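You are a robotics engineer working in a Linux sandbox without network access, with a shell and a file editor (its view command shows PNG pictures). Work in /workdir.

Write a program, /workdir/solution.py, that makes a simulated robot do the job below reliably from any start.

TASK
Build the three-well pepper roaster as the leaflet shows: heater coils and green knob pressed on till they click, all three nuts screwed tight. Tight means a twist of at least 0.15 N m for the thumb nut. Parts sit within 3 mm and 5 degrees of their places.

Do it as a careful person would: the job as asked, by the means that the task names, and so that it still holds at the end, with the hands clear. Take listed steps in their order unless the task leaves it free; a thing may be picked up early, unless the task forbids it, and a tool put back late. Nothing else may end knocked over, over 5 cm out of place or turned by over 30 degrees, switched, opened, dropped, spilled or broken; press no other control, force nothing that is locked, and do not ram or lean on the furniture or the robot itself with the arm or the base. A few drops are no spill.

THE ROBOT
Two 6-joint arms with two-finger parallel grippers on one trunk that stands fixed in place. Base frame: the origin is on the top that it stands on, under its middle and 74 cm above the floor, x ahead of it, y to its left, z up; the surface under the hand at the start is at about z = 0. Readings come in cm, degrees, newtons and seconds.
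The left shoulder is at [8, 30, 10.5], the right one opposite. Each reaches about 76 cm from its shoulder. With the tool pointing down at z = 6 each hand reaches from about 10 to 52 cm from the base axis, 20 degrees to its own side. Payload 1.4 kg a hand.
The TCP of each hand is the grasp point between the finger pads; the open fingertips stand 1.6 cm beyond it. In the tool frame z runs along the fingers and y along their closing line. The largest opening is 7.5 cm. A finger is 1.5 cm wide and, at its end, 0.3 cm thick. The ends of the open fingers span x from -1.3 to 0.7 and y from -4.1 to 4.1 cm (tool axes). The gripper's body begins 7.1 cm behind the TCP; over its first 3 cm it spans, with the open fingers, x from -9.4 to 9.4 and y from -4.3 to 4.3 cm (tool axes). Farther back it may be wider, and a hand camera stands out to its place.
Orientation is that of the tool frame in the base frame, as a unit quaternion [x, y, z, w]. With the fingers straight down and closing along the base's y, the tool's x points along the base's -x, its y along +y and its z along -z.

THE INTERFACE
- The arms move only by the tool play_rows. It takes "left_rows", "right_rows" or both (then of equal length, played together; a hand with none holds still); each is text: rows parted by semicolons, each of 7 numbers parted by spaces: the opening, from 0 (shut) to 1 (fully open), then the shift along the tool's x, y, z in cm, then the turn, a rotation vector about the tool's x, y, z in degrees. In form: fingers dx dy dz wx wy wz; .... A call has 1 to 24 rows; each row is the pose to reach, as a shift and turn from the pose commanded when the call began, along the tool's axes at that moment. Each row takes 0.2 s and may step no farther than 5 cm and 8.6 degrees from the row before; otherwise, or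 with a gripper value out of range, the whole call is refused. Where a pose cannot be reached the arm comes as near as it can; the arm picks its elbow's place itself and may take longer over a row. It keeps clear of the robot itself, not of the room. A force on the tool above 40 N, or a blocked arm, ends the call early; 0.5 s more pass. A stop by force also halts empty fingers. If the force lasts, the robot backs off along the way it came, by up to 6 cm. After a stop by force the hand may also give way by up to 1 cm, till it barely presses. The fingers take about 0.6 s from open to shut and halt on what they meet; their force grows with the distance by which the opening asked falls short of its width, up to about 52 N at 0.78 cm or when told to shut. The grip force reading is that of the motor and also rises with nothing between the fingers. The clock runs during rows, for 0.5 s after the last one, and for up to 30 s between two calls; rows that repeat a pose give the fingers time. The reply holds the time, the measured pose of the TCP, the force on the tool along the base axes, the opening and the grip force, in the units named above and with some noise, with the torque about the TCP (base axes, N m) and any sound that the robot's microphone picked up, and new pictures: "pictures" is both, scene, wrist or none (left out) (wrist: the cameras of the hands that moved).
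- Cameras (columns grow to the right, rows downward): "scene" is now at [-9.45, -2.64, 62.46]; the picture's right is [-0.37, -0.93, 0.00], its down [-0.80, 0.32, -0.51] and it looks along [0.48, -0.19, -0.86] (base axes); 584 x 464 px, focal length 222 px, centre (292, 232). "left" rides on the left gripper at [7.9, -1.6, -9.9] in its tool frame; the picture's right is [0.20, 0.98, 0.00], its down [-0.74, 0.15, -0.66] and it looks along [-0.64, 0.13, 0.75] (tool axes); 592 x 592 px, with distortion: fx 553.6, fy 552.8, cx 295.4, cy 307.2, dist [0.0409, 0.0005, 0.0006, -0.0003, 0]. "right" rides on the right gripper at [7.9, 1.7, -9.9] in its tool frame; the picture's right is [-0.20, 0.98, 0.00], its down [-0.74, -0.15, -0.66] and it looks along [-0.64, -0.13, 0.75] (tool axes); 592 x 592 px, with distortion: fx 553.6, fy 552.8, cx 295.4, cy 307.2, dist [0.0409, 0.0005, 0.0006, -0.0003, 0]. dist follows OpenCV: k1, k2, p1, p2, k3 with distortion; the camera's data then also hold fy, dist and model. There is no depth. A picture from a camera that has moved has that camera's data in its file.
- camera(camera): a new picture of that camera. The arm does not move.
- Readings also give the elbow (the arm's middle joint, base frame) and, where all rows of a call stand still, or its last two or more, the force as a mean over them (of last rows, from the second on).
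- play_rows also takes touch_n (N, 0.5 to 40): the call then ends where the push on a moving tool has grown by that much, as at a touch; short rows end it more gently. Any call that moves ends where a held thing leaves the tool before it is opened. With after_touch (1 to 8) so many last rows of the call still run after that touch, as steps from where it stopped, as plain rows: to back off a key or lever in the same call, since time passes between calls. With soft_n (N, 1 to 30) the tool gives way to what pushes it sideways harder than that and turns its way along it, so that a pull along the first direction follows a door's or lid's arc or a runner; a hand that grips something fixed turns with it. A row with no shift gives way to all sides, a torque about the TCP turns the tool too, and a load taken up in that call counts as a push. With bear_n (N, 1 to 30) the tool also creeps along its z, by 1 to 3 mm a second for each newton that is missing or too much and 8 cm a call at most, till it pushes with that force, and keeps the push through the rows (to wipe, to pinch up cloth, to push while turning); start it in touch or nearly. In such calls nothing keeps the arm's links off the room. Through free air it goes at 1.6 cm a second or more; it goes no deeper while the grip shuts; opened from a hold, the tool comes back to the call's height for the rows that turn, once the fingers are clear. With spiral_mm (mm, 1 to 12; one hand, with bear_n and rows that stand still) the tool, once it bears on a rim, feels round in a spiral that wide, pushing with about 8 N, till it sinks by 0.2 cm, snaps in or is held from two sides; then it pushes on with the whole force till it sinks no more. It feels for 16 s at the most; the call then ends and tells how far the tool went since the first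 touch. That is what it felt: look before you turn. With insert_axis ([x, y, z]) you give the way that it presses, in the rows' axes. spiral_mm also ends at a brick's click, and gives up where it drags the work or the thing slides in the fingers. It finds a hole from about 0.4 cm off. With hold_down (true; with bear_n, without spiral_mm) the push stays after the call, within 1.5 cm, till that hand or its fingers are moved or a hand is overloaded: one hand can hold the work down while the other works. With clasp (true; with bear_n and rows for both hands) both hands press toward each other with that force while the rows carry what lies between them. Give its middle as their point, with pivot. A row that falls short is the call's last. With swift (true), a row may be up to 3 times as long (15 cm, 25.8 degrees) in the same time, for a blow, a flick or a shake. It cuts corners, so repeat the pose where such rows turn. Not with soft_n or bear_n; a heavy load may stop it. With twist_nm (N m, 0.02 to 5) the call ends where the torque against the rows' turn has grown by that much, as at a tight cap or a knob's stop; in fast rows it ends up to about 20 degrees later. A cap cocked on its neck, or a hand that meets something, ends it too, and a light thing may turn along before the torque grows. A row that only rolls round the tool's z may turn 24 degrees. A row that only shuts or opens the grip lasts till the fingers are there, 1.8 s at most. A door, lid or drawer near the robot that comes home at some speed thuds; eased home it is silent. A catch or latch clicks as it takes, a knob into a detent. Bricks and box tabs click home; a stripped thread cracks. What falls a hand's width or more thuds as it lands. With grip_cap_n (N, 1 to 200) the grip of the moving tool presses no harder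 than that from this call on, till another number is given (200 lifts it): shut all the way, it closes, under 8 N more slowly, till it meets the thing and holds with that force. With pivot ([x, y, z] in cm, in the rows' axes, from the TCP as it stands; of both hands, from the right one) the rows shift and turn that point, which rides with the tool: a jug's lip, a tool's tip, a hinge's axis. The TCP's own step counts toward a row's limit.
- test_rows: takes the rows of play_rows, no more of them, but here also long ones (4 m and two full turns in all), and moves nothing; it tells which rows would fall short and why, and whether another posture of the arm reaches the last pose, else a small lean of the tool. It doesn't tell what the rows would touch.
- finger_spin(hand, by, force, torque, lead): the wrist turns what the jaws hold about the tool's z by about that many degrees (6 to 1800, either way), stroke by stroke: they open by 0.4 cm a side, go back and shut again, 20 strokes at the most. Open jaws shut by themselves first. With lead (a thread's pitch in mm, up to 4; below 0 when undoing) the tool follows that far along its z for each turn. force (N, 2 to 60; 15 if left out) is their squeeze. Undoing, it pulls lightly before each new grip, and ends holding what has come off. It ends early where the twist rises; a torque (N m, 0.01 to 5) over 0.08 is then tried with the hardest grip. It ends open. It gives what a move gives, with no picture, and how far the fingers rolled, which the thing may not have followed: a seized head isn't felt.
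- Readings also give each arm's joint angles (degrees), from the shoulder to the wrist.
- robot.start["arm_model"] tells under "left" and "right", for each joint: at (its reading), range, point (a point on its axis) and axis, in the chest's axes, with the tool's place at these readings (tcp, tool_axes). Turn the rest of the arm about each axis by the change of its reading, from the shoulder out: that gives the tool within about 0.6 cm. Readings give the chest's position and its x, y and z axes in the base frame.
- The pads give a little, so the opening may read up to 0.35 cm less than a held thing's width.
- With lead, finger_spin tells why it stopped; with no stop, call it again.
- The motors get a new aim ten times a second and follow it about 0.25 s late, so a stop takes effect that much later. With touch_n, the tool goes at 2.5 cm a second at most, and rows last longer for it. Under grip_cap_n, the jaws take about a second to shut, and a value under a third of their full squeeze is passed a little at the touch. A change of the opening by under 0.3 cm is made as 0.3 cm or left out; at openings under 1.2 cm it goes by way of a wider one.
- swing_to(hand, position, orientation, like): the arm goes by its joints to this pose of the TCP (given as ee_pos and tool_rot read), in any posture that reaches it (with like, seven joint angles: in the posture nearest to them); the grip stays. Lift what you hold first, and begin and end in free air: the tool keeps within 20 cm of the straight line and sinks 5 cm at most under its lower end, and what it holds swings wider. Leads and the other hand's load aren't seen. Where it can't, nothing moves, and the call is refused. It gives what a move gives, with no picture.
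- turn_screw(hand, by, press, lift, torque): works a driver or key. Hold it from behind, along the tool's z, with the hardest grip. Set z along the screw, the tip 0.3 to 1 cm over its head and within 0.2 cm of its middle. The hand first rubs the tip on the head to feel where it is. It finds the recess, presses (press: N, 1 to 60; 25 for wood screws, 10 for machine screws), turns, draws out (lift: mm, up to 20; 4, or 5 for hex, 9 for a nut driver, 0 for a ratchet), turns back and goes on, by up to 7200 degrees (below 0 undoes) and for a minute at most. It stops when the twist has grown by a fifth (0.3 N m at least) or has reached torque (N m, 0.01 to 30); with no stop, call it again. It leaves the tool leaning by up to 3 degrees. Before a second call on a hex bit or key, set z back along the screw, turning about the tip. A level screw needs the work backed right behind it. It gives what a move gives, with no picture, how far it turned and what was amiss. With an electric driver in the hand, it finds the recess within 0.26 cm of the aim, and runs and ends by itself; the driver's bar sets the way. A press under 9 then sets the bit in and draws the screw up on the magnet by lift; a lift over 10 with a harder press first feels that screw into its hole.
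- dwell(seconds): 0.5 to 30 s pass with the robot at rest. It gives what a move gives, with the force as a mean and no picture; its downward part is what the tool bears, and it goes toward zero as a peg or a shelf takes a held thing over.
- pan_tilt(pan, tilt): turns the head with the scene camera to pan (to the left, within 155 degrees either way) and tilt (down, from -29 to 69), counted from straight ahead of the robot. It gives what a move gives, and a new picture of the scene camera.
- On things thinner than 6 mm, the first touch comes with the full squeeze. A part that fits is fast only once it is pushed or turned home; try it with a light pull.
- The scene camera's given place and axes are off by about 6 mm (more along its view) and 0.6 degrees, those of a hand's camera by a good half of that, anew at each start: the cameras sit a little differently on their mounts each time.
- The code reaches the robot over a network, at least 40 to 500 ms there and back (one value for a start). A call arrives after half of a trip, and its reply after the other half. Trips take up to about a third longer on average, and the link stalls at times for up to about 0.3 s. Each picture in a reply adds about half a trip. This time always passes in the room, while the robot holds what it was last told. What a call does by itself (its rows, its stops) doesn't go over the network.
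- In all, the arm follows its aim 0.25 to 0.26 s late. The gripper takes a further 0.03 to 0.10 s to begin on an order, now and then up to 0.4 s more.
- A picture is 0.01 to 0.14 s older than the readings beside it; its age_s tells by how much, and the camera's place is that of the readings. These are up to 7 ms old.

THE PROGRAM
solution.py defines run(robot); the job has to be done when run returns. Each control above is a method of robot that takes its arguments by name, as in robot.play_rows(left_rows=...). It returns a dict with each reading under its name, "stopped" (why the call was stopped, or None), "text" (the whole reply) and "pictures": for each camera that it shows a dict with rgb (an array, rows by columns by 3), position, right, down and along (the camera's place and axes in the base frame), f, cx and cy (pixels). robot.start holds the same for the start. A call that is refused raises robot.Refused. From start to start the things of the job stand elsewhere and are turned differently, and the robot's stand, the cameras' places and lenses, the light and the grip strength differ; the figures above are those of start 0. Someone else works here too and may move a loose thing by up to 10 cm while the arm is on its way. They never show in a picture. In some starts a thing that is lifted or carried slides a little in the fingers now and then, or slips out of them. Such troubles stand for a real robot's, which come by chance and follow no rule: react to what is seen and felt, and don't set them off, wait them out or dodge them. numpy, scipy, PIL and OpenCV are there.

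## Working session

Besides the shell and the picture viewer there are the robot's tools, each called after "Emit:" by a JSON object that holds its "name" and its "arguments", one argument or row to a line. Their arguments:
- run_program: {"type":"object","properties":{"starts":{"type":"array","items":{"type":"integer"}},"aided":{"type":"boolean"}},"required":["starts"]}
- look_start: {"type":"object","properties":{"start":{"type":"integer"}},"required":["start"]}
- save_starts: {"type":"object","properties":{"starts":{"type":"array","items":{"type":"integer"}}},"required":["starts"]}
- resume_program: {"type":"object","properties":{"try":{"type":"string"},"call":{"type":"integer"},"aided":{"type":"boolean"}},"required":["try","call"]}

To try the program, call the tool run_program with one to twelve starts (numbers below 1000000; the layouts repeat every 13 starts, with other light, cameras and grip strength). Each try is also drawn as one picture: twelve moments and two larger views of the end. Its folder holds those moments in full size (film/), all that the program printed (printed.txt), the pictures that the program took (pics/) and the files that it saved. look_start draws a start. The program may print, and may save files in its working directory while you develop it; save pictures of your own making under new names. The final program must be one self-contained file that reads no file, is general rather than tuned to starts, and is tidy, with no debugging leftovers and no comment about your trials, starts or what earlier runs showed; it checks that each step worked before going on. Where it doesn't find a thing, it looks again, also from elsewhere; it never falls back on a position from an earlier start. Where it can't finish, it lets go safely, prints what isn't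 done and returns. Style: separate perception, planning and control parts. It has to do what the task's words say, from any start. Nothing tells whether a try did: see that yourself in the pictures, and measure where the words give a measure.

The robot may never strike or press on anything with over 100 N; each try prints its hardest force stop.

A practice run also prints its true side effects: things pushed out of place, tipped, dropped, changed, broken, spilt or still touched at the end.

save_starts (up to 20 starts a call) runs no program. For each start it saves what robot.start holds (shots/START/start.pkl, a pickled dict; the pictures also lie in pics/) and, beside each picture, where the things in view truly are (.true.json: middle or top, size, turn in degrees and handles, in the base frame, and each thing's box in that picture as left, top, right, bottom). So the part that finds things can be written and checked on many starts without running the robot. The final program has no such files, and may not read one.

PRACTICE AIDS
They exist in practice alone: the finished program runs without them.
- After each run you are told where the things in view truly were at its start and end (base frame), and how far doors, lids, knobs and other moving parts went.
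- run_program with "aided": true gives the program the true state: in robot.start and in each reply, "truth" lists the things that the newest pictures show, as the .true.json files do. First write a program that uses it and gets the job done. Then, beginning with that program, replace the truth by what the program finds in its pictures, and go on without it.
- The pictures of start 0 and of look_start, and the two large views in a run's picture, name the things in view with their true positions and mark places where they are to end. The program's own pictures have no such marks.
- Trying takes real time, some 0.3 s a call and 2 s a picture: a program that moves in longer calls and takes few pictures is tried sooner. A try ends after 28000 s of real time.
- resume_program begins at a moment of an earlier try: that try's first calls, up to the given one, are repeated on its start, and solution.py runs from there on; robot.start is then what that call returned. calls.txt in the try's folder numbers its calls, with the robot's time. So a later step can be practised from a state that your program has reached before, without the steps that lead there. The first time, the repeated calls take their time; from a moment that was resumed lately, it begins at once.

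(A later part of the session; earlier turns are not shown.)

```bash
cd /workdir/dev; cat p7_control.py
```

```text
# ======================================================================================
# Control: moving the soft arms exactly, and pushing with a known force
# ======================================================================================
MOST_ROWS, ROW_SHIFT, ROW_TURN = 24, 4.9, 8.5
SHAKE, CALMING = FRICTION * (1, 1, -1, 1, 1, 1), np.linspace(1.5, 0.6, 8)
SLUGGISH = np.array([0.0, 0.0, 0.0, 0.4, 0.4, 0.4])
REST_NOISE, AIM_DOUBT, ASTRAY = 0.1, 0.5, (4.0, 10.0)
FULL_GRIP = 200


class Arm:
    """Drives one arm in joint space.

    `aim` is the posture that is believed to be commanded: the one to which the arm goes when shaken free of friction.
    """

    def __init__(self, rig, side):
        self.rig, self.side, self.hand = rig, side, rig.world.hands[side]
        self.aim, self.doubt, self.opening, self.load = None, AIM_DOUBT, WIDEST, None
        self.twist, self.sounds, self.halt = 0.0, [], None

    def read(self, reply):
        rotation = Rotation.from_quat(reply[self.side + "_tool_rot"]).as_matrix()
        joints = joints_for(self.side, pose(reply[self.side + "_ee_pos"], rotation))
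        if joints is None:
            joints = np.delete(reply[self.side + "_joint angles"], 2)
        if self.aim is None:
            self.aim, self.doubt = joints, AIM_DOUBT
        else:
            self.doubt = min(np.hypot(self.doubt, 0.004 * np.abs(joints - self.hand.joints).max() + 0.02), AIM_DOUBT)
        self.hand.read(joints, joints - self.aim, reply[self.side + "_finger_gap"])
        self.twist = reply[self.side + "_moment"][2]

    @property
    def clicked(self):
        """Whether what it has heard ends with a part snapping home, and not popping off."""
        return str(self.sounds).rfind("snap") > str(self.sounds).rfind("pop")

    def space(self, floor=0.0):
        return Space(self.rig.world, self.side, self.load, floor=floor)

    def aim_for(self, joints, force=0.0, point=ORIGIN):
        """The command that brings the true joints here while the tool bears down at a point with a force."""
        aim = joints - self.hand.errors(joints) + bearing_down(self.side, joints, force, point)
        if self.load is not None:
            carried = self.hand.footing @ tool_pose(self.side, joints) @ self.load.relative
            aim -= bearing_down(self.side, joints, WEIGHT[self.load.kind], carried[:3, 3])
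        return aim

    def _next_rows(self, aims):
        """Takes one call's postures off a list, with more between those far apart. Gives their rows, and the last."""
        start, before, rows = inverse(tool_pose(self.side, self.aim)), self.aim, [np.zeros(6)]
        while aims and len(rows) <= MOST_ROWS and np.linalg.norm(rows[-1][3:]) < 120:
            row = motion_twist(start @ tool_pose(self.side, aims[0]), ORIGIN)
            if (np.linalg.norm((row - rows[-1]).reshape(2, 3), axis=1) > (ROW_SHIFT, ROW_TURN)).any():
                aims.insert(0, (before + aims[0]) / 2)
            else:
                before = aims.pop(0)
                rows.append(row)
        return ";".join(" ".join(f"{value:.4f}" for value in (self.opening / WIDEST, *row)) for row in rows[1:]), before

    def play(self, aims, opening=None, may_stop=False, **options):
        """Plays these commanded postures, one a row. Gives the last reply."""
        lead_in = np.linspace(self.aim, aims[0], 2 + int(np.abs(aims[0] - self.aim).max() / 2.5))[1:-1]
        aims = list(np.clip(np.vstack([lead_in, aims]), JOINT_LOW + 0.3, JOINT_HIGH - 0.3))
        self.opening, way = self.opening if opening is None else opening, np.vstack([self.aim, aims])
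        while True:
            rows, last = self._next_rows(aims)
            reply = self.rig.robot.play_rows(**{self.side + "_rows": rows}, **options)
            self.halt, short = reply["stopped"], "out of reach" in reply["text"]
            self.aim = None if self.halt or short else last
            self.sounds += [reply["heard"]] if reply.get("heard") else []
            self.rig.read(reply)
            if short and not self.halt and self._astray(last):
                if not may_stop:
                    self._retrace(way)
                self.halt = "held back by its own limits"
            if self.halt and not may_stop:
                raise Trouble(f"the {self.side} arm was {self.halt}")
            if self.halt or not aims:
                return reply

    def _retrace(self, way):
        """Goes back a little along a way on which it got stuck."""
        distances = np.abs(way - self.hand.joints).max(1)
        back = list(takewhile(lambda index: distances[index] < 25, range(np.argmin(distances) - 1, -1, -1)))
        if back:
            self.play(way[back], may_stop=True)

    def grip(self, opening, force=FULL_GRIP):
        self.play([self.aim] * 2, opening, grip_cap_n=force)

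    def view(self):
        """A picture from the hand's camera, with the arm at rest."""
        return self.rig.view(self.side, self.play([self.aim], pictures="wrist"))

    def travel(self, goal, opening=None, floor=0.0):
        """Goes to a posture by a clear way."""
        space = self.space(floor)
        if opening is not None and opening < self.hand.gap - 0.3 and space.gap(space.here, opening) > 1.0:
            self.grip(opening)
        self.follow(space, *space.route(goal, max(opening or 0.0, self.hand.gap)), opening)

    def follow(self, space, path, gaps, opening=None):
        """Goes along a path, the slower the closer it comes to things."""
        lengths = np.array([space.stride(start, end) for start, end in zip(path, path[1:])]) + 1e-3
        speeds = np.clip(0.5 + 0.85 * ndimage.minimum_filter1d(gaps, 3), 0.6, 3.8)
        way = np.r_[0, np.cumsum(lengths)]
        speeds = np.minimum(speeds, np.sqrt(1.0 + 1.6 * np.minimum(way, way[-1] - way)))
        times = np.r_[0, np.cumsum(2 * lengths / (speeds[1:] + speeds[:-1]))]
        moments = np.linspace(0, times[-1], 2 + int(times[-1]))[1:]
        self._lead(np.array([np.interp(moments, times, column) for column in np.transpose(path)]).T, opening, 0.0)
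        self._revise_aim()
        if self._astray(path[-1] - self.hand.errors(path[-1])):
            raise Trouble(f"the {self.side} arm did not get to its goal")

    def _astray(self, joints):
        """Whether the tool is far from where these readings would have it."""
        miss = motion_twist(inverse(tool_pose(self.side, joints)) @ tool_pose(self.side, self.hand.joints), ORIGIN)
        return (np.linalg.norm(miss.reshape(2, 3), axis=1) > ASTRAY).any()

    def _revise_aim(self):
        """In free air the joints rest within their friction of the command, so a belief beyond that is wrong."""
        resting = self.aim_for(self.hand.true_joints)
        beyond = np.abs(self.aim - resting) > 1.25 * FRICTION + 0.25
        self.aim = np.where(beyond, resting + np.clip(self.aim - resting, -FRICTION, FRICTION), self.aim)
        self.doubt = AIM_DOUBT if beyond.any() else self.doubt

    def withdraw(self, height):
        """Goes up till the TCP is this high, leaning only where the arm is too short for that."""
        space = self.space()
        path = space.escape(height, self.hand.gap)
        if len(path) > 2:
            self.follow(space, path, 0.25 * np.arange(len(path)))

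    def park(self, swing=None):
        goal = PARKED[self.side] if swing is None else np.r_[swing, PARKED[self.side][1:]]
        if np.abs(self.hand.true_joints - goal).max() > 8:
            self.travel(goal)

    def go_above(self, tool, lifts, opening=None):
        """Travels to the first of these heights above a pose that the arm can reach."""
        space = self.space()
        postures = [space.solve(shifted(tool, lift * UP), 0.5) for lift in lifts]
        postures = [joints for joints in postures if joints is not None]
        if not postures:
            raise Trouble(f"the {self.side} arm is too short")
        self.travel(postures[0], opening)

    def _postures(self, tools):
        path = [joints_for(self.side, inverse(self.hand.footing) @ tool) for tool in tools]
        if any(joints is None or joint_room(joints - self.hand.errors(joints)) < -1 for joints in path):
            raise Trouble(f"the {self.side} arm is too short")
        return path

    def _line(self, tool, speed, circle=0.0):
        """True joint angles along the straight way to a pose, `speed` cm apart, or winding round it in a level circle."""
        start = self.hand.frame
        twist = motion_twist(tool @ inverse(start), start[:3, 3])
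        count = 1 + int(max(np.linalg.norm(twist[:3]), 0.2 * np.linalg.norm(twist[3:])) / speed)
        return self._postures([shifted(twist_motion(step / count * twist, start[:3, 3]) @ start,
                                       circle * min(1, step / 4, (count - step) / 4) * direction(36 * step))
                               for step in range(1, count + 1)])

    def _lead(self, path, opening, haste, force=0.0, point=ORIGIN, **options):
        """Plays a path with each joint led by its friction, and the sluggish wrist by its speed."""
        steps, ways = np.diff([self.hand.true_joints, *path], axis=0), [np.zeros(6)]
        for step in steps:
            ways.append(np.clip(ways[-1] + step / 0.5, -1, 1))
        leads = 0.85 * FRICTION * ways[1:] + haste * SLUGGISH * np.vstack([steps[1:], np.zeros(6)])
        self.play([self.aim_for(joints, force, point) + lead for joints, lead in zip(path, leads)], opening, **options)

    def sweep(self, tools, opening, force, point, **options):
        """Goes through these poses, one a row, and bears down at a point."""
        self._lead(self._postures(tools), opening, 1.0, force, point, **options)

    def rise(self, height):
        """Goes straight up, and makes up for it once where the hand falls short."""
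        tool = shifted(self.hand.frame, height * UP)
        for _ in range(2):
            self._lead(self._line(tool, 0.6), None, 0.0)
            self._revise_aim()
            if self.hand.frame[2, 3] > tool[2, 3] - 0.45:
                break

    def _shake(self, aim):
        """The joints' shares of a shake. Close to the robot's own body, it goes along that and not toward it."""
        def room(shake):
            return min(guard_gap(self.side, aim + size * shake) for size in (-CALMING[0], CALMING[0]))
        if room(SHAKE) > 0.6:
            return SHAKE
        return max((SHAKE * (1, 1, 1, *signs) * (first, 1, 1, 1, 1, 1) for first, *signs in product((1, -1), repeat=4)), key=room)

    def ease(self, tool, speed, calming=CALMING, circle=0.0):
        """Goes to a nearby pose under a fine shake that frees the joints of friction, and then dies away."""
        line = self._line(tool, speed, circle)
        aims = [self.aim_for(joints) for joints in line]
        sizes = np.r_[np.full((len(aims) + 1) // 2, 1.1), calming]
        shake = np.repeat(sizes * (-1) ** np.arange(len(sizes))[::-1], 2)
        middles = np.vstack([aims, np.tile(aims[-1], (len(shake) - len(aims), 1))])
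        self.play(np.vstack([middles + shake[:, None] * self._shake(aims[-1]), aims[-1]]))
        return line[-1]

    def miss(self, tool):
        """How far the fingertips, or the foot of the load, are from where this pose has them."""
        spot = TIP * UP if self.load is None else self.load.relative[:3, 3]
        return np.linalg.norm((carry(self.hand.frame, spot) - carry(tool, spot)) * (1, 1, 0.5))

    def settle(self, tool, within, tries=4):
        """Brings the tool to a nearby pose in free air. How it misses tells what is truly commanded."""
        for _ in range(tries):
            goal = self.ease(tool, 0.6)
            gain = self.doubt ** 2 / (self.doubt ** 2 + REST_NOISE ** 2)
            self.aim = self.aim + max(gain, 0.4) * np.clip(self.hand.true_joints - goal, -2.5, 2.5)
            self.doubt *= np.sqrt(1 - gain)
            if self.miss(tool) < within:
                return
        if self.miss(tool) > 1.0:
            raise Trouble(f"the {self.side} hand is held up")

    def push(self, tool, point, forces, shake=0.0):
        """Bears down at a point with these forces, one a row. Tells whether a limit ended that."""
        joints = self._postures([tool])[0]
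        aims = np.array([self.aim_for(joints, force, point) for force in forces])
        aims[:-1] += shake * np.outer((-1) ** (np.arange(len(aims) - 1) // 2), self._shake(aims[0]))
        self.play(aims, may_stop=True)
        return self.halt is not None


class Rig:
    """The robot with its two arms, and the world that its readings and pictures keep up to date."""

    def __init__(self, robot):
        self.robot, self.world = robot, World()
        self.arms = {side: Arm(self, side) for side in SHOULDER}
        self.read(robot.start)

    def read(self, reply):
        for arm in self.arms.values():
            arm.read(reply)
        if "pop" in str(reply.get("heard")):
            self.world.note_pop()

    def view(self, name, reply=None):
        """The picture of a camera in a reply, or a new one, with the robot masked out."""
        reply = self.robot.camera(camera=name) if reply is None else reply
        view = self.world.view(name, reply["pictures"][name])
        if name in self.world.uncalibrated and self.arms[name].load is None and self.world.observe_fingers(view):
            self.world.uncalibrated.remove(name)
        self.world.mask_robot(view)
        return view

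    def use(self, side):
        """Gives an arm, with the other one out of its way."""
        self.arms[OTHER[side]].park()
        return self.arms[side]
```

```bash
cd /workdir/dev; cat p8_job.py
```

```text
# ======================================================================================
# The job: looking for the parts
# ======================================================================================
SAFE_HEIGHT, MOST_LOOKS = 24.0, 12


class Scout:
    """Moves the cameras about till the parts are known."""

    def __init__(self, rig):
        self.rig, self.world = rig, rig.world

    def take_in(self, view):
        """Checks all the known parts that a view shows, and searches it for the others."""
        self.world.find_all(view, self.world.built())
        self.world.check_loose(view)
        for kind in COUNTS:
            self.world.search(view, kind)
        if len(self.world.built()) == 1:
            self.world.orient_base(view)
        self.world.take_bounds()
        self.world.note_searched(view)
        if view.camera.carrier is None:
            self.world.note_leaflet(view)

    def look_at(self, target, distance, elevations=(50, 65, 85), azimuths=range(0, 360, 30), sides=SHOULDER):
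        """The view of a point from a hand's camera, or None if no arm can get there."""
        floor = max([0.0] + [part.body.height for part in self.world.missing()])
        for side in sorted(sides, key=lambda side: abs(flat_distance(SHOULDER[side], target) - 28)):
            arm = self.rig.use(side)
            space = arm.space(floor)
            choices = chain(space.viewpoints(target, distance, elevations, azimuths),
                            space.viewpoints(target, 0.75 * distance, (45, 60, 75), azimuths))
            for joints in islice(choices, 3):
                try:
                    arm.travel(joints, WIDEST, floor)
                except Trouble:
                    continue
                return arm.view()
        return None

    def overlook(self, swing=None):
        """The scene camera's view with the arms drawn in."""
        for arm in self.rig.arms.values():
            arm.park(swing)
        return self.rig.view("scene")

    def search(self):
        """Looks for whatever is missing: from above, with the arms one way and the other, then from close by."""
        for swing in (None, 20.0):
            if self.world.missing():
                self.take_in(self.overlook(swing))
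        for count in range(MOST_LOOKS):
            spot = self.world.likeliest_spot(self.world.missing()[0]) if self.world.missing() else None
            if spot is None:
                break
            view = self.look_at(spot, 40.0, (60, 75, 88) if count % 2 else (75, 88))
            if view is not None:
                self.take_in(view)

    def measure_base(self):
        """Both hands see the base from close by, which also tells how each arm is off its readings."""
        for side in SHOULDER:
            view = self.look_at(self.world.base.place + 6 * UP, 34.0, sides=[side])
            if view is not None:
                self.take_in(view)

    def survey(self):
        for arm in self.rig.arms.values():
            self.rig.view(arm.side, self.rig.robot.start)
            arm.withdraw(30.0)
        for _ in range(2):
            self.search()
            if self.world.base.known:
                return self.measure_base()
            self.world.unsearched[:] = 1.0
        raise Trouble("the base is not to be found")

    def follow_base(self):
        """Finds the base again after it has been moved, by the largest thing on it."""
        view, base = self.overlook(), self.world.base
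        outer = max(self.world.built(), key=lambda part: self.world.edges_in_view(view, part))
        base.loosen(spread_of((5, 5, 0), (0, 0, 8)))
        self.world.find(view, outer, (0,))
        self.world.find_all(view, self.world.built())

    def examine(self, part):
        """Looks from close by how a suspect part rests. The ends of one that lies show best along its axis."""
        distance = 19.0 + part.body.height
        for _ in range(2):
            endwise = part.fallen and lean(part.frame) < 120
            azimuths = bearing(part.frame[:3, 2]) + np.array([0, 25, -25, 180, 155, 205]) if endwise else range(0, 360, 30)
            view = (self.look_at(part.body.middle, distance, (40, 55), azimuths)
                    or self.look_at(part.body.middle, distance + 5, (50, 65, 80)))
            if view is not None:
                self.world.find_all(view, self.world.built())
                self.world.identify(view, part)
            if view is None or endwise or not (part.known and part.fallen):
                break
        part.suspect = not part.known

    def refresh(self, kind):
        """Makes sure that the picture of the table is up to date before a part of this kind is fetched."""
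        self.take_in(self.rig.view("scene"))
        for _ in range(3):
            if self.world.missing():
                self.search()
            suspects = [part for part in self.world.parts if part.known and part.suspect]
            for part in suspects:
                self.examine(part)
            if all(part.known for part in suspects):
                break
        if self.world.missing(kind):
            self.world.unsearched[:] = 1.0


# ======================================================================================
# The job: taking a part and fitting it
# ======================================================================================
NUDGES = [(0, 0, 0), (0, 0, 0), (0.16, 0, 0), (-0.16, 0, 0), (0, 0.16, 0), (0, -0.16, 0)]
PRESSES, LIGHT_PULL = (8, 15, 22, 28, 33, 37, 52), 4.5
RUNNING_GRIP, TIGHT, STIFFENING, WRIST_FRICTION = 20, 0.25, 0.09, 0.15


class BaseMoved(Trouble):
    """The base is not where it was."""


class WrongWayUp(Trouble):
    """The held part has to be turned over."""


def holds(arm, width):
    return abs(arm.hand.gap + 0.1 - width) < min(0.45, 0.5 * width)


class Fitter:
    """Takes parts, and sets, presses or screws them in place. It counts the clicks, and keeps the nuts' last twists."""

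    def __init__(self, rig):
        self.rig, self.world, self.base = rig, rig.world, rig.world.base
        self.clicks, self.twists = 0, []

    def look(self, arm, part):
        """Finds a part with the hand's camera. At the base, all that is built tells where the hand is."""
        view = arm.view()
        if part.carrier is None:
            seen = self.world.is_there(view, part)
            if seen and self.world.check_loose(view, without=[part]):
                raise Trouble(f"something beside the {part.kind} has been moved")
            return seen
        self.check_base(view, part)
        if part is not arm.load:
            return self.world.find(view, part, least_share=0.35).good
        if not self.world.find_held(view, part):
            raise Trouble(f"the {part.kind} has shifted in the fingers")
        return True

    def check_base(self, view, part):
        fits = self.world.find_all(view, [other for other in self.world.built() if other is not part])
        if fits and max(fit.share for fit in fits.values()) < 0.2:
            raise BaseMoved("the base is not where it was")

    def height(self, part, goal):
        """How far a part is above a pose on the base."""
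        return part.place[2] - (self.base.frame @ goal)[2, 3]

    def tool_for(self, part, goal, lift=0.0):
        """Where the tool has to be for the held part to be this far above a pose on the base."""
        return shifted(self.base.frame @ goal, lift * UP) @ inverse(part.relative)

    @staticmethod
    def check_hold(arm, part):
        if not holds(arm, part.width):
            raise Trouble(f"the fingers do not hold the {part.kind}")

    def keep_sight(self, arm, part):
        if not self.look(arm, part):
            self.world.lose(part)
            raise Trouble(f"the {part.kind} is not where it was")

    def pick(self, arm, part, plan):
        hold, part.width = plan.hold, plan.width
        lift, within = clearing_lift(part.body, part.frame @ hold), np.clip(0.3 * (plan.opening - plan.width), 0.1, 0.2)
        part.failed_grasps.append((plan.side, plan.pitch))
        arm.go_above(part.frame @ hold, (lift + 3, lift + 1.5, lift), plan.opening)
        for count in range(4):
            self.keep_sight(arm, part)
            if count and arm.miss(shifted(part.frame @ hold, (lift - 0.4) * UP)) < 1.3 * within:
                break
            arm.settle(shifted(part.frame @ hold, (lift - 0.4) * UP), within)
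        if part.carrier is None:
            part.suspect, part.taken_from = True, part.body.middle * (1, 1, 0)
        arm.ease(part.frame @ hold, 0.4)
        self.keep_sight(arm, part)
        if arm.miss(part.frame @ hold) > 0.25 and arm.hand.frame[2, 3] < (part.frame @ hold)[2, 3] + 0.5:
            arm.settle(part.frame @ hold, 0.2, tries=2)
        if arm.miss(part.frame @ hold) > 0.45:
            raise Trouble(f"the fingers do not get round the {part.kind}")
        relative = inverse(arm.hand.frame) @ part.frame
        arm.grip(0.0)
        self.check_hold(arm, part)
        squared = pose(rotation=aligning(relative[:3, 2], unit(relative[:3, 2] * (1, 0, 1)))) @ relative
        squared[1, 3] = np.sign(relative[1, 3]) * GRIPS[part.kind].aside
        part.ride(arm.hand, squared)
        arm.load = part
        arm.rise(2.5)
        self.check_hold(arm, part)
        self.world.find_held(arm.view(), part)

    def bring(self, arm):
        """Carries the held part over its seat. Gives the pose on the base that it is to take."""
        part, top = arm.load, GRIPS[arm.load.kind].gates[0] + HOVER
        stance = seat_stance(Space(self.world, arm.side, None, [part]), part.kind, self.base.frame @ pose(part.seat),
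                             inverse(part.relative), least_gap=-0.3)
        if stance is None:
            raise Trouble(f"the {arm.side} arm cannot set the {part.kind} down")
        goal = pose(part.seat, about_z(stance.yaw))
        arm.go_above(self.tool_for(part, goal), top + np.array([5.0 if part.kind == "knob" else 2.5, 1.5, 0.5, 0.0]))
        self.check_hold(arm, part)
        part.loosen(part.play)
        self.look(arm, part)
        arm.settle(self.tool_for(part, goal, top), 0.15, tries=2)
        self.look(arm, part)
        if GRIPS[part.kind].circle:
            self.check_base(self.rig.view("scene"), part)
        return goal

    def align(self, arm, goal, lift):
        """Holds the part exactly over a pose, as checked in a picture."""
        for _ in range(3):
            arm.settle(self.tool_for(arm.load, goal, lift), 0.06)
            self.look(arm, arm.load)
            if arm.miss(self.tool_for(arm.load, goal, lift)) < 0.09:
                break

    def sink(self, arm, goal, gate, bottom):
        """Lowers the part through a gate in short stages. Tells whether it followed."""
        part, grip, first = arm.load, GRIPS[arm.load.kind], max(gate - 0.8, bottom)
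        if grip.circle and gate == grip.gates[-1]:
            arm.ease(self.tool_for(part, goal, bottom - 0.1), 0.035, CALMING[3::2], grip.circle)
            return self.height(part, goal) < first
        for level in np.linspace(first, bottom, 1 + int(np.ceil((first - bottom) / 2.5))):
            tool = self.tool_for(part, goal, level)
            arm.ease(tool, 0.15 if level == first else 0.45, CALMING[3::2])
            if self.height(part, goal) > level + 0.35 and grip.coax:
                arm.push(tool, part.place, np.r_[np.full(16, grip.coax), np.zeros(5)], 1.1)
            if self.height(part, goal) > level + 0.35:
                return False
        return True

    def lower(self, arm, goal):
        """Threads the held part through its gates. Where it hangs, it is lifted and tried again a little aside."""
        grip = GRIPS[arm.load.kind]
        for gate, bottom in zip(grip.gates, [gate + 0.5 for gate in grip.gates[1:]] + [grip.rest - 0.1]):
            for nudge in NUDGES:
                self.align(arm, shifted(goal, nudge), gate + 0.35)
                if self.sink(arm, shifted(goal, nudge), gate, bottom):
                    break
                arm.rise(max(gate + 0.6 - self.height(arm.load, goal), 0.3))
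                arm.load.loosen(arm.load.play)
                self.base.loosen(0.3 * self.base.play)
                self.look(arm, arm.load)
            else:
                raise Trouble(f"the {arm.load.kind} does not go in")

    def press(self, arm, goal):
        """Pushes the held part home, harder and harder till it clicks. Without a click, a light pull tells."""
        part, before = arm.load, 0.0
        tool = shifted(arm.hand.frame, -max(self.height(part, goal), 0.0) * UP)
        for force in PRESSES:
            if arm.clicked:
                break
            stopped = arm.push(tool, part.place, np.r_[np.linspace(before, force, 4)[1:], force], 0.5)
            before = 0.0 if stopped else force
        arm.push(tool, part.place, np.linspace(before, 0, 5))
        self.clicks += arm.clicked
        if not arm.clicked:
            pressed = self.height(part, goal)
            arm.push(tool, part.place, np.full(12, -LIGHT_PULL), 1.0)
            if self.height(part, goal) > pressed + 0.2 or pressed > 0.3:
                raise Trouble(f"the {part.kind} did not click")
            arm.push(tool, part.place, np.zeros(3))

    def feel_thread(self, arm, goal):
        """A nut that is the right way up comes to rest on the thread. One that slides over it is taken off again."""
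        nut, clear = arm.load, GRIPS["nut"].rest / 2
        arm.ease(self.tool_for(nut, goal, -0.05), 0.3, CALMING[3::2])
        if self.height(nut, goal) < clear:
            nut.loosen(2 * nut.play)
            self.look(arm, nut)
        if self.height(nut, goal) < clear:
            arm.rise(3.0)
            nut.ride(arm.hand, inverse(arm.hand.frame) @ nut.body.upended)
            raise WrongWayUp("the nut is the wrong way up")

    @staticmethod
    def let_go(arm, part, opening):
        arm.load = None
        arm.grip(opening)
        arm.rise(clearing_lift(part.body, arm.hand.frame))

    def sits_right(self, arm, part):
        """Looks whether a part that has been let go rests on its seat."""
        part.loosen(spread_of((0, 0, 0.1), 0))
        seen = self.look(arm, part)
        off = part.relative[:3, 3] - part.seat
        return seen and off[2] < GRIPS[part.kind].rest + 0.25 and np.hypot(*off[:2]) < 0.3 and lean(part.relative) < 4

    def fit(self, arm):
        """Puts the held part in its place and checks that it sits there."""
        part, pressed = arm.load, arm.load.kind in PRESSED
        goal = self.bring(arm)
        arm.sounds = []
        self.lower(arm, goal)
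        if pressed:
            self.press(arm, goal)
        elif part.kind == "nut":
            self.feel_thread(arm, goal)
        part.sit_on(self.base, goal if pressed else shifted(goal, 0.93 * GRIPS[part.kind].rest * UP))
        part.seated = part.fast = pressed
        self.let_go(arm, part, GRIPS[part.kind].release)
        self.base.loosen(0.2 * self.base.play)
        if not (self.sits_right(arm, part) or pressed):
            arm.withdraw(arm.hand.frame[2, 3] + 4)
            if not self.sits_right(arm, part):
                raise Trouble(f"the {part.kind} does not sit right")
        if not pressed:
            part.seated, part.fast = True, part.kind != "nut"

    def put_down(self, arm):
        """Sets the held part on a free spot of the table, else where it came from; upright if that can be done."""
        part, opening = arm.load, min(arm.load.width + 1.8, WIDEST)
        space, hold = Space(self.world, arm.side, None, [part]), inverse(part.relative)
        found = (plan_setting_down(space, part.kind, hold, opening, free_spots(self.world, part))
                 or plan_setting_down(space, part.kind, hold, opening, [pose(part.taken_from)]))
        if found is None:
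            raise Trouble(f"there is no room to put the {part.kind} down")
        tool = found[1]
        arm.go_above(tool, (5, 3, 1.5))
        part.loosen(part.play)
        self.world.find_held(arm.view(), part)
        tool = off_table(shifted(tool, -Body(SHAPES[part.kind], tool @ part.relative).levels[0] * UP))
        arm.settle(shifted(tool, 1.2 * UP), 0.2, tries=2)
        arm.ease(shifted(tool, -0.3 * UP), 0.2)
        part.suspect = True
        part.rest_at(part.frame if lean(part.frame) > 77 else pose(part.place), 0.5)
        self.let_go(arm, part, opening)

    def screw(self, nut):
        """Turns a nut that sits on its rod, stroke by stroke, till it is tight."""
        opening, goal = GRIPS["nut"].opening, pose(nut.seat)
        side, grasp, first, last = plan_turning([Space(self.world, side, None, [nut], alone=True) for side in SHOULDER],
                                                self.base.frame @ goal)
        arm, yaw, free_twists = self.rig.use(side), (first + last) / 2, []

        def tool(angle):
            return self.base.frame @ goal @ pose(max(self.height(nut, goal), NUT_GRIP_LIFT) * UP, about_z(angle)) @ grasp

        def stroke(start, end, gap, **options):
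            count = 1 + int(abs(end - start) / 7.5)
            shares = np.r_[0.0, 0.4, np.arange(1, count), count - 0.4, count] / count
            arm.sweep([tool(start + share * (end - start)) for share in shares], gap, 0.0 if gap else 1.5, nut.place, **options)
            return end

        arm.go_above(tool(yaw), (3.5, 2.5, 1.8), opening)
        self.look(arm, nut)
        arm.settle(tool(yaw), 0.12, tries=3)
        for count in range(int(3600 / (first - last))):
            stroke(yaw, first, opening)
            if count % 3 == 0:
                self.look(arm, nut)
            arm.grip(0.0)
            self.check_hold(arm, nut)
            yaw = stroke(first, first - 20, 0.0)
            free_twists.append(min(arm.twist, WRIST_FRICTION))
            twists = [arm.twist - np.median(free_twists)]
            while max(twists[-3:]) > STIFFENING and max(twists) < TIGHT and yaw - 7 > last:
                yaw = stroke(yaw, yaw - 7, 0.0)
                twists.append(arm.twist - np.median(free_twists))
            if max(twists) >= TIGHT and self.height(nut, goal) < 0.2:
                nut.sit_on(self.base, goal)
                nut.fast = True
                self.twists.append(max(twists))
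                return self.let_go(arm, nut, GRIPS["nut"].release)
            yaw = stroke(yaw, last, 0.0, grip_cap_n=RUNNING_GRIP)
            nut.local = shifted(nut.local, -np.clip(self.height(nut, goal), 0.0, (first - last) / 360 * THREAD_PITCH) * UP)
            nut.loosen(spread_of((0, 0, 0.03), 0))
            arm.grip(opening)
        raise Trouble("the nut did not get tight")


# ======================================================================================
# The job: the leaflet's steps
# ======================================================================================
STEPS = ("coil", "well", "shell", "plate", "nut", "lid", "knob")
MOST_SETBACKS, TRIES_IN_HAND = 10, 2


class Job:
    """Works through the leaflet. `mishaps` are what may interrupt it: a step, a call, or a fit that does not work out."""

    def __init__(self, robot):
        self.rig = Rig(robot)
        self.world, self.arms = self.rig.world, self.rig.arms
        self.scout, self.fitter = Scout(self.rig), Fitter(self.rig)
        self.tries_in_hand, self.mishaps = 0, (Trouble, robot.Refused, ValueError, cv2.error)

    def undone(self, kind):
        return [part for part in self.world.parts if part.kind == kind and not part.fast]

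    def shift(self, part):
        """Picks a part up only to put it down elsewhere. Tells whether there was a way to."""
        plan = plan_shifting(self.world, part)
        if plan is not None:
            self.tries_in_hand = TRIES_IN_HAND
            part.awkward_places.append(part.body.middle)
            self.fitter.pick(self.rig.use(plan.side), part, plan)
        return plan is not None

    def fetch(self, kind):
        """Picks up the next part of a kind.

        One that has fallen over, or that no arm can bring to its seat, is first stood on a better spot.
        If it cannot even be taken, its nearest neighbour is moved away.
        """
        self.scout.refresh(kind)
        loose = [part for part in self.undone(kind) if part.known]
        if not loose:
            raise Trouble(f"a {kind} is not to be found")
        if any(self.shift(part) for part in loose if part.fallen):
            return
        part, seat, plan = (loose[0], None, None) if all(part.fallen for part in loose) else next_transfer(self.world, kind)
        if plan is not None:
            part.seat, self.tries_in_hand = seat, 0
            self.fitter.pick(self.rig.use(plan.side), part, plan)
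        elif not any(map(self.shift, [part] * (not part.fallen) + self.world.neighbours(part))):
            raise Trouble(f"no arm can take the {kind}")

    def advance(self, kind):
        """Does the next thing toward having all parts of a kind in place."""
        busy = [arm for arm in self.arms.values() if arm.load is not None]
        on_rods = [part for part in self.undone(kind) if part.seated]
        if busy and self.tries_in_hand < TRIES_IN_HAND:
            self.tries_in_hand += 1
            self.fitter.fit(busy[0])
        elif busy:
            self.fitter.put_down(busy[0])
        elif on_rods:
            self.fitter.screw(on_rods[0])
        else:
            self.fetch(kind)

    def recover(self, trouble):
        """Takes stock of what the hands hold, and draws them clear of the work."""
        for arm in self.arms.values():
            if arm.load is not None and not holds(arm, arm.load.width):
                self.world.lose(arm.load)
                arm.load = None
            if arm.load is None and arm.opening == 0:
                arm.grip(min(arm.hand.gap + 1.8, WIDEST))
            arm.withdraw(SAFE_HEIGHT + (0.0 if arm.load is None else GRIPS[arm.load.kind].tip - 4))
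        if isinstance(trouble, BaseMoved):
            self.scout.follow_base()
        elif isinstance(trouble, WrongWayUp):
            self.tries_in_hand = TRIES_IN_HAND

    def step(self, kind):
        """One of the leaflet's steps, taken up again after each setback."""
        setbacks, trouble = 0, None
        for _ in range(4 * (COUNTS[kind] + MOST_SETBACKS)):
            try:
                if trouble is not None:
                    self.recover(trouble)
                if not self.undone(kind):
                    return
                trouble = None
                self.advance(kind)
            except self.mishaps as error:
                setbacks, trouble = setbacks + 1, error
                print(f"Setback: {error}.")
                if setbacks > MOST_SETBACKS:
                    break
        raise Trouble(f"the step with the {kind} cannot be finished")

    def build(self):
        self.scout.survey()
        for kind in STEPS:
            self.step(kind)

    def wind_up(self):
        """Puts down what is still held, and takes the hands clear."""
        for arm in self.arms.values():
            try:
                if arm.load is not None:
                    self.fitter.put_down(arm)
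                arm.withdraw(SAFE_HEIGHT)
                arm.park()
            except self.mishaps as error:
                print(f"The {arm.side} hand could not be taken clear: {error}.")

    def report(self):
        left = [f"{len(self.undone(kind))} {kind}(s)" for kind in STEPS if self.undone(kind)]
        twists = ", ".join(f"{twist:.2f} N m" for twist in self.fitter.twists) or "none"
        print("Not fitted: " + ", ".join(left) + "." if left else "The roaster is built.",
              f"Clicks heard: {self.fitter.clicks}. Nuts tightened with: {twists}.")


def run(robot):
    job = Job(robot)
    try:
        job.build()
    except job.mishaps as error:
        print(f"Stopped: {error}.")
    job.wind_up()
    job.report()
```

```bash
cd /workdir/dev; mkdir -p bak/final1; cp p[0-9]_*.py bak/final1/; cat p[0-9]_*.py > ../solution.py; python -m py_compile ../solution.py && echo OK; grep -n -i -E "open\(|pickle|import os|import sys|truth|debug|TODO|start [0-9]|trial" ../solution.py; grep -n "print(" ../solution.py; md5sum ../solution.py
```

```text
OK
791:def in_the_open(view, body, others):
1197:        part.known = (in_the_open(view, part.body, self.bodies(without=[part])) > 0.35
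2487:                print(f"Setback: {error}.")
2506:                print(f"The {arm.side} hand could not be taken clear: {error}.")
2511:        print("Not fitted: " + ", ".join(left) + "." if left else "The roaster is built.",
2520:        print(f"Stopped: {error}.")
ab75adbddc4ba5e90b6fa86b27f75c33  ../solution.py
```

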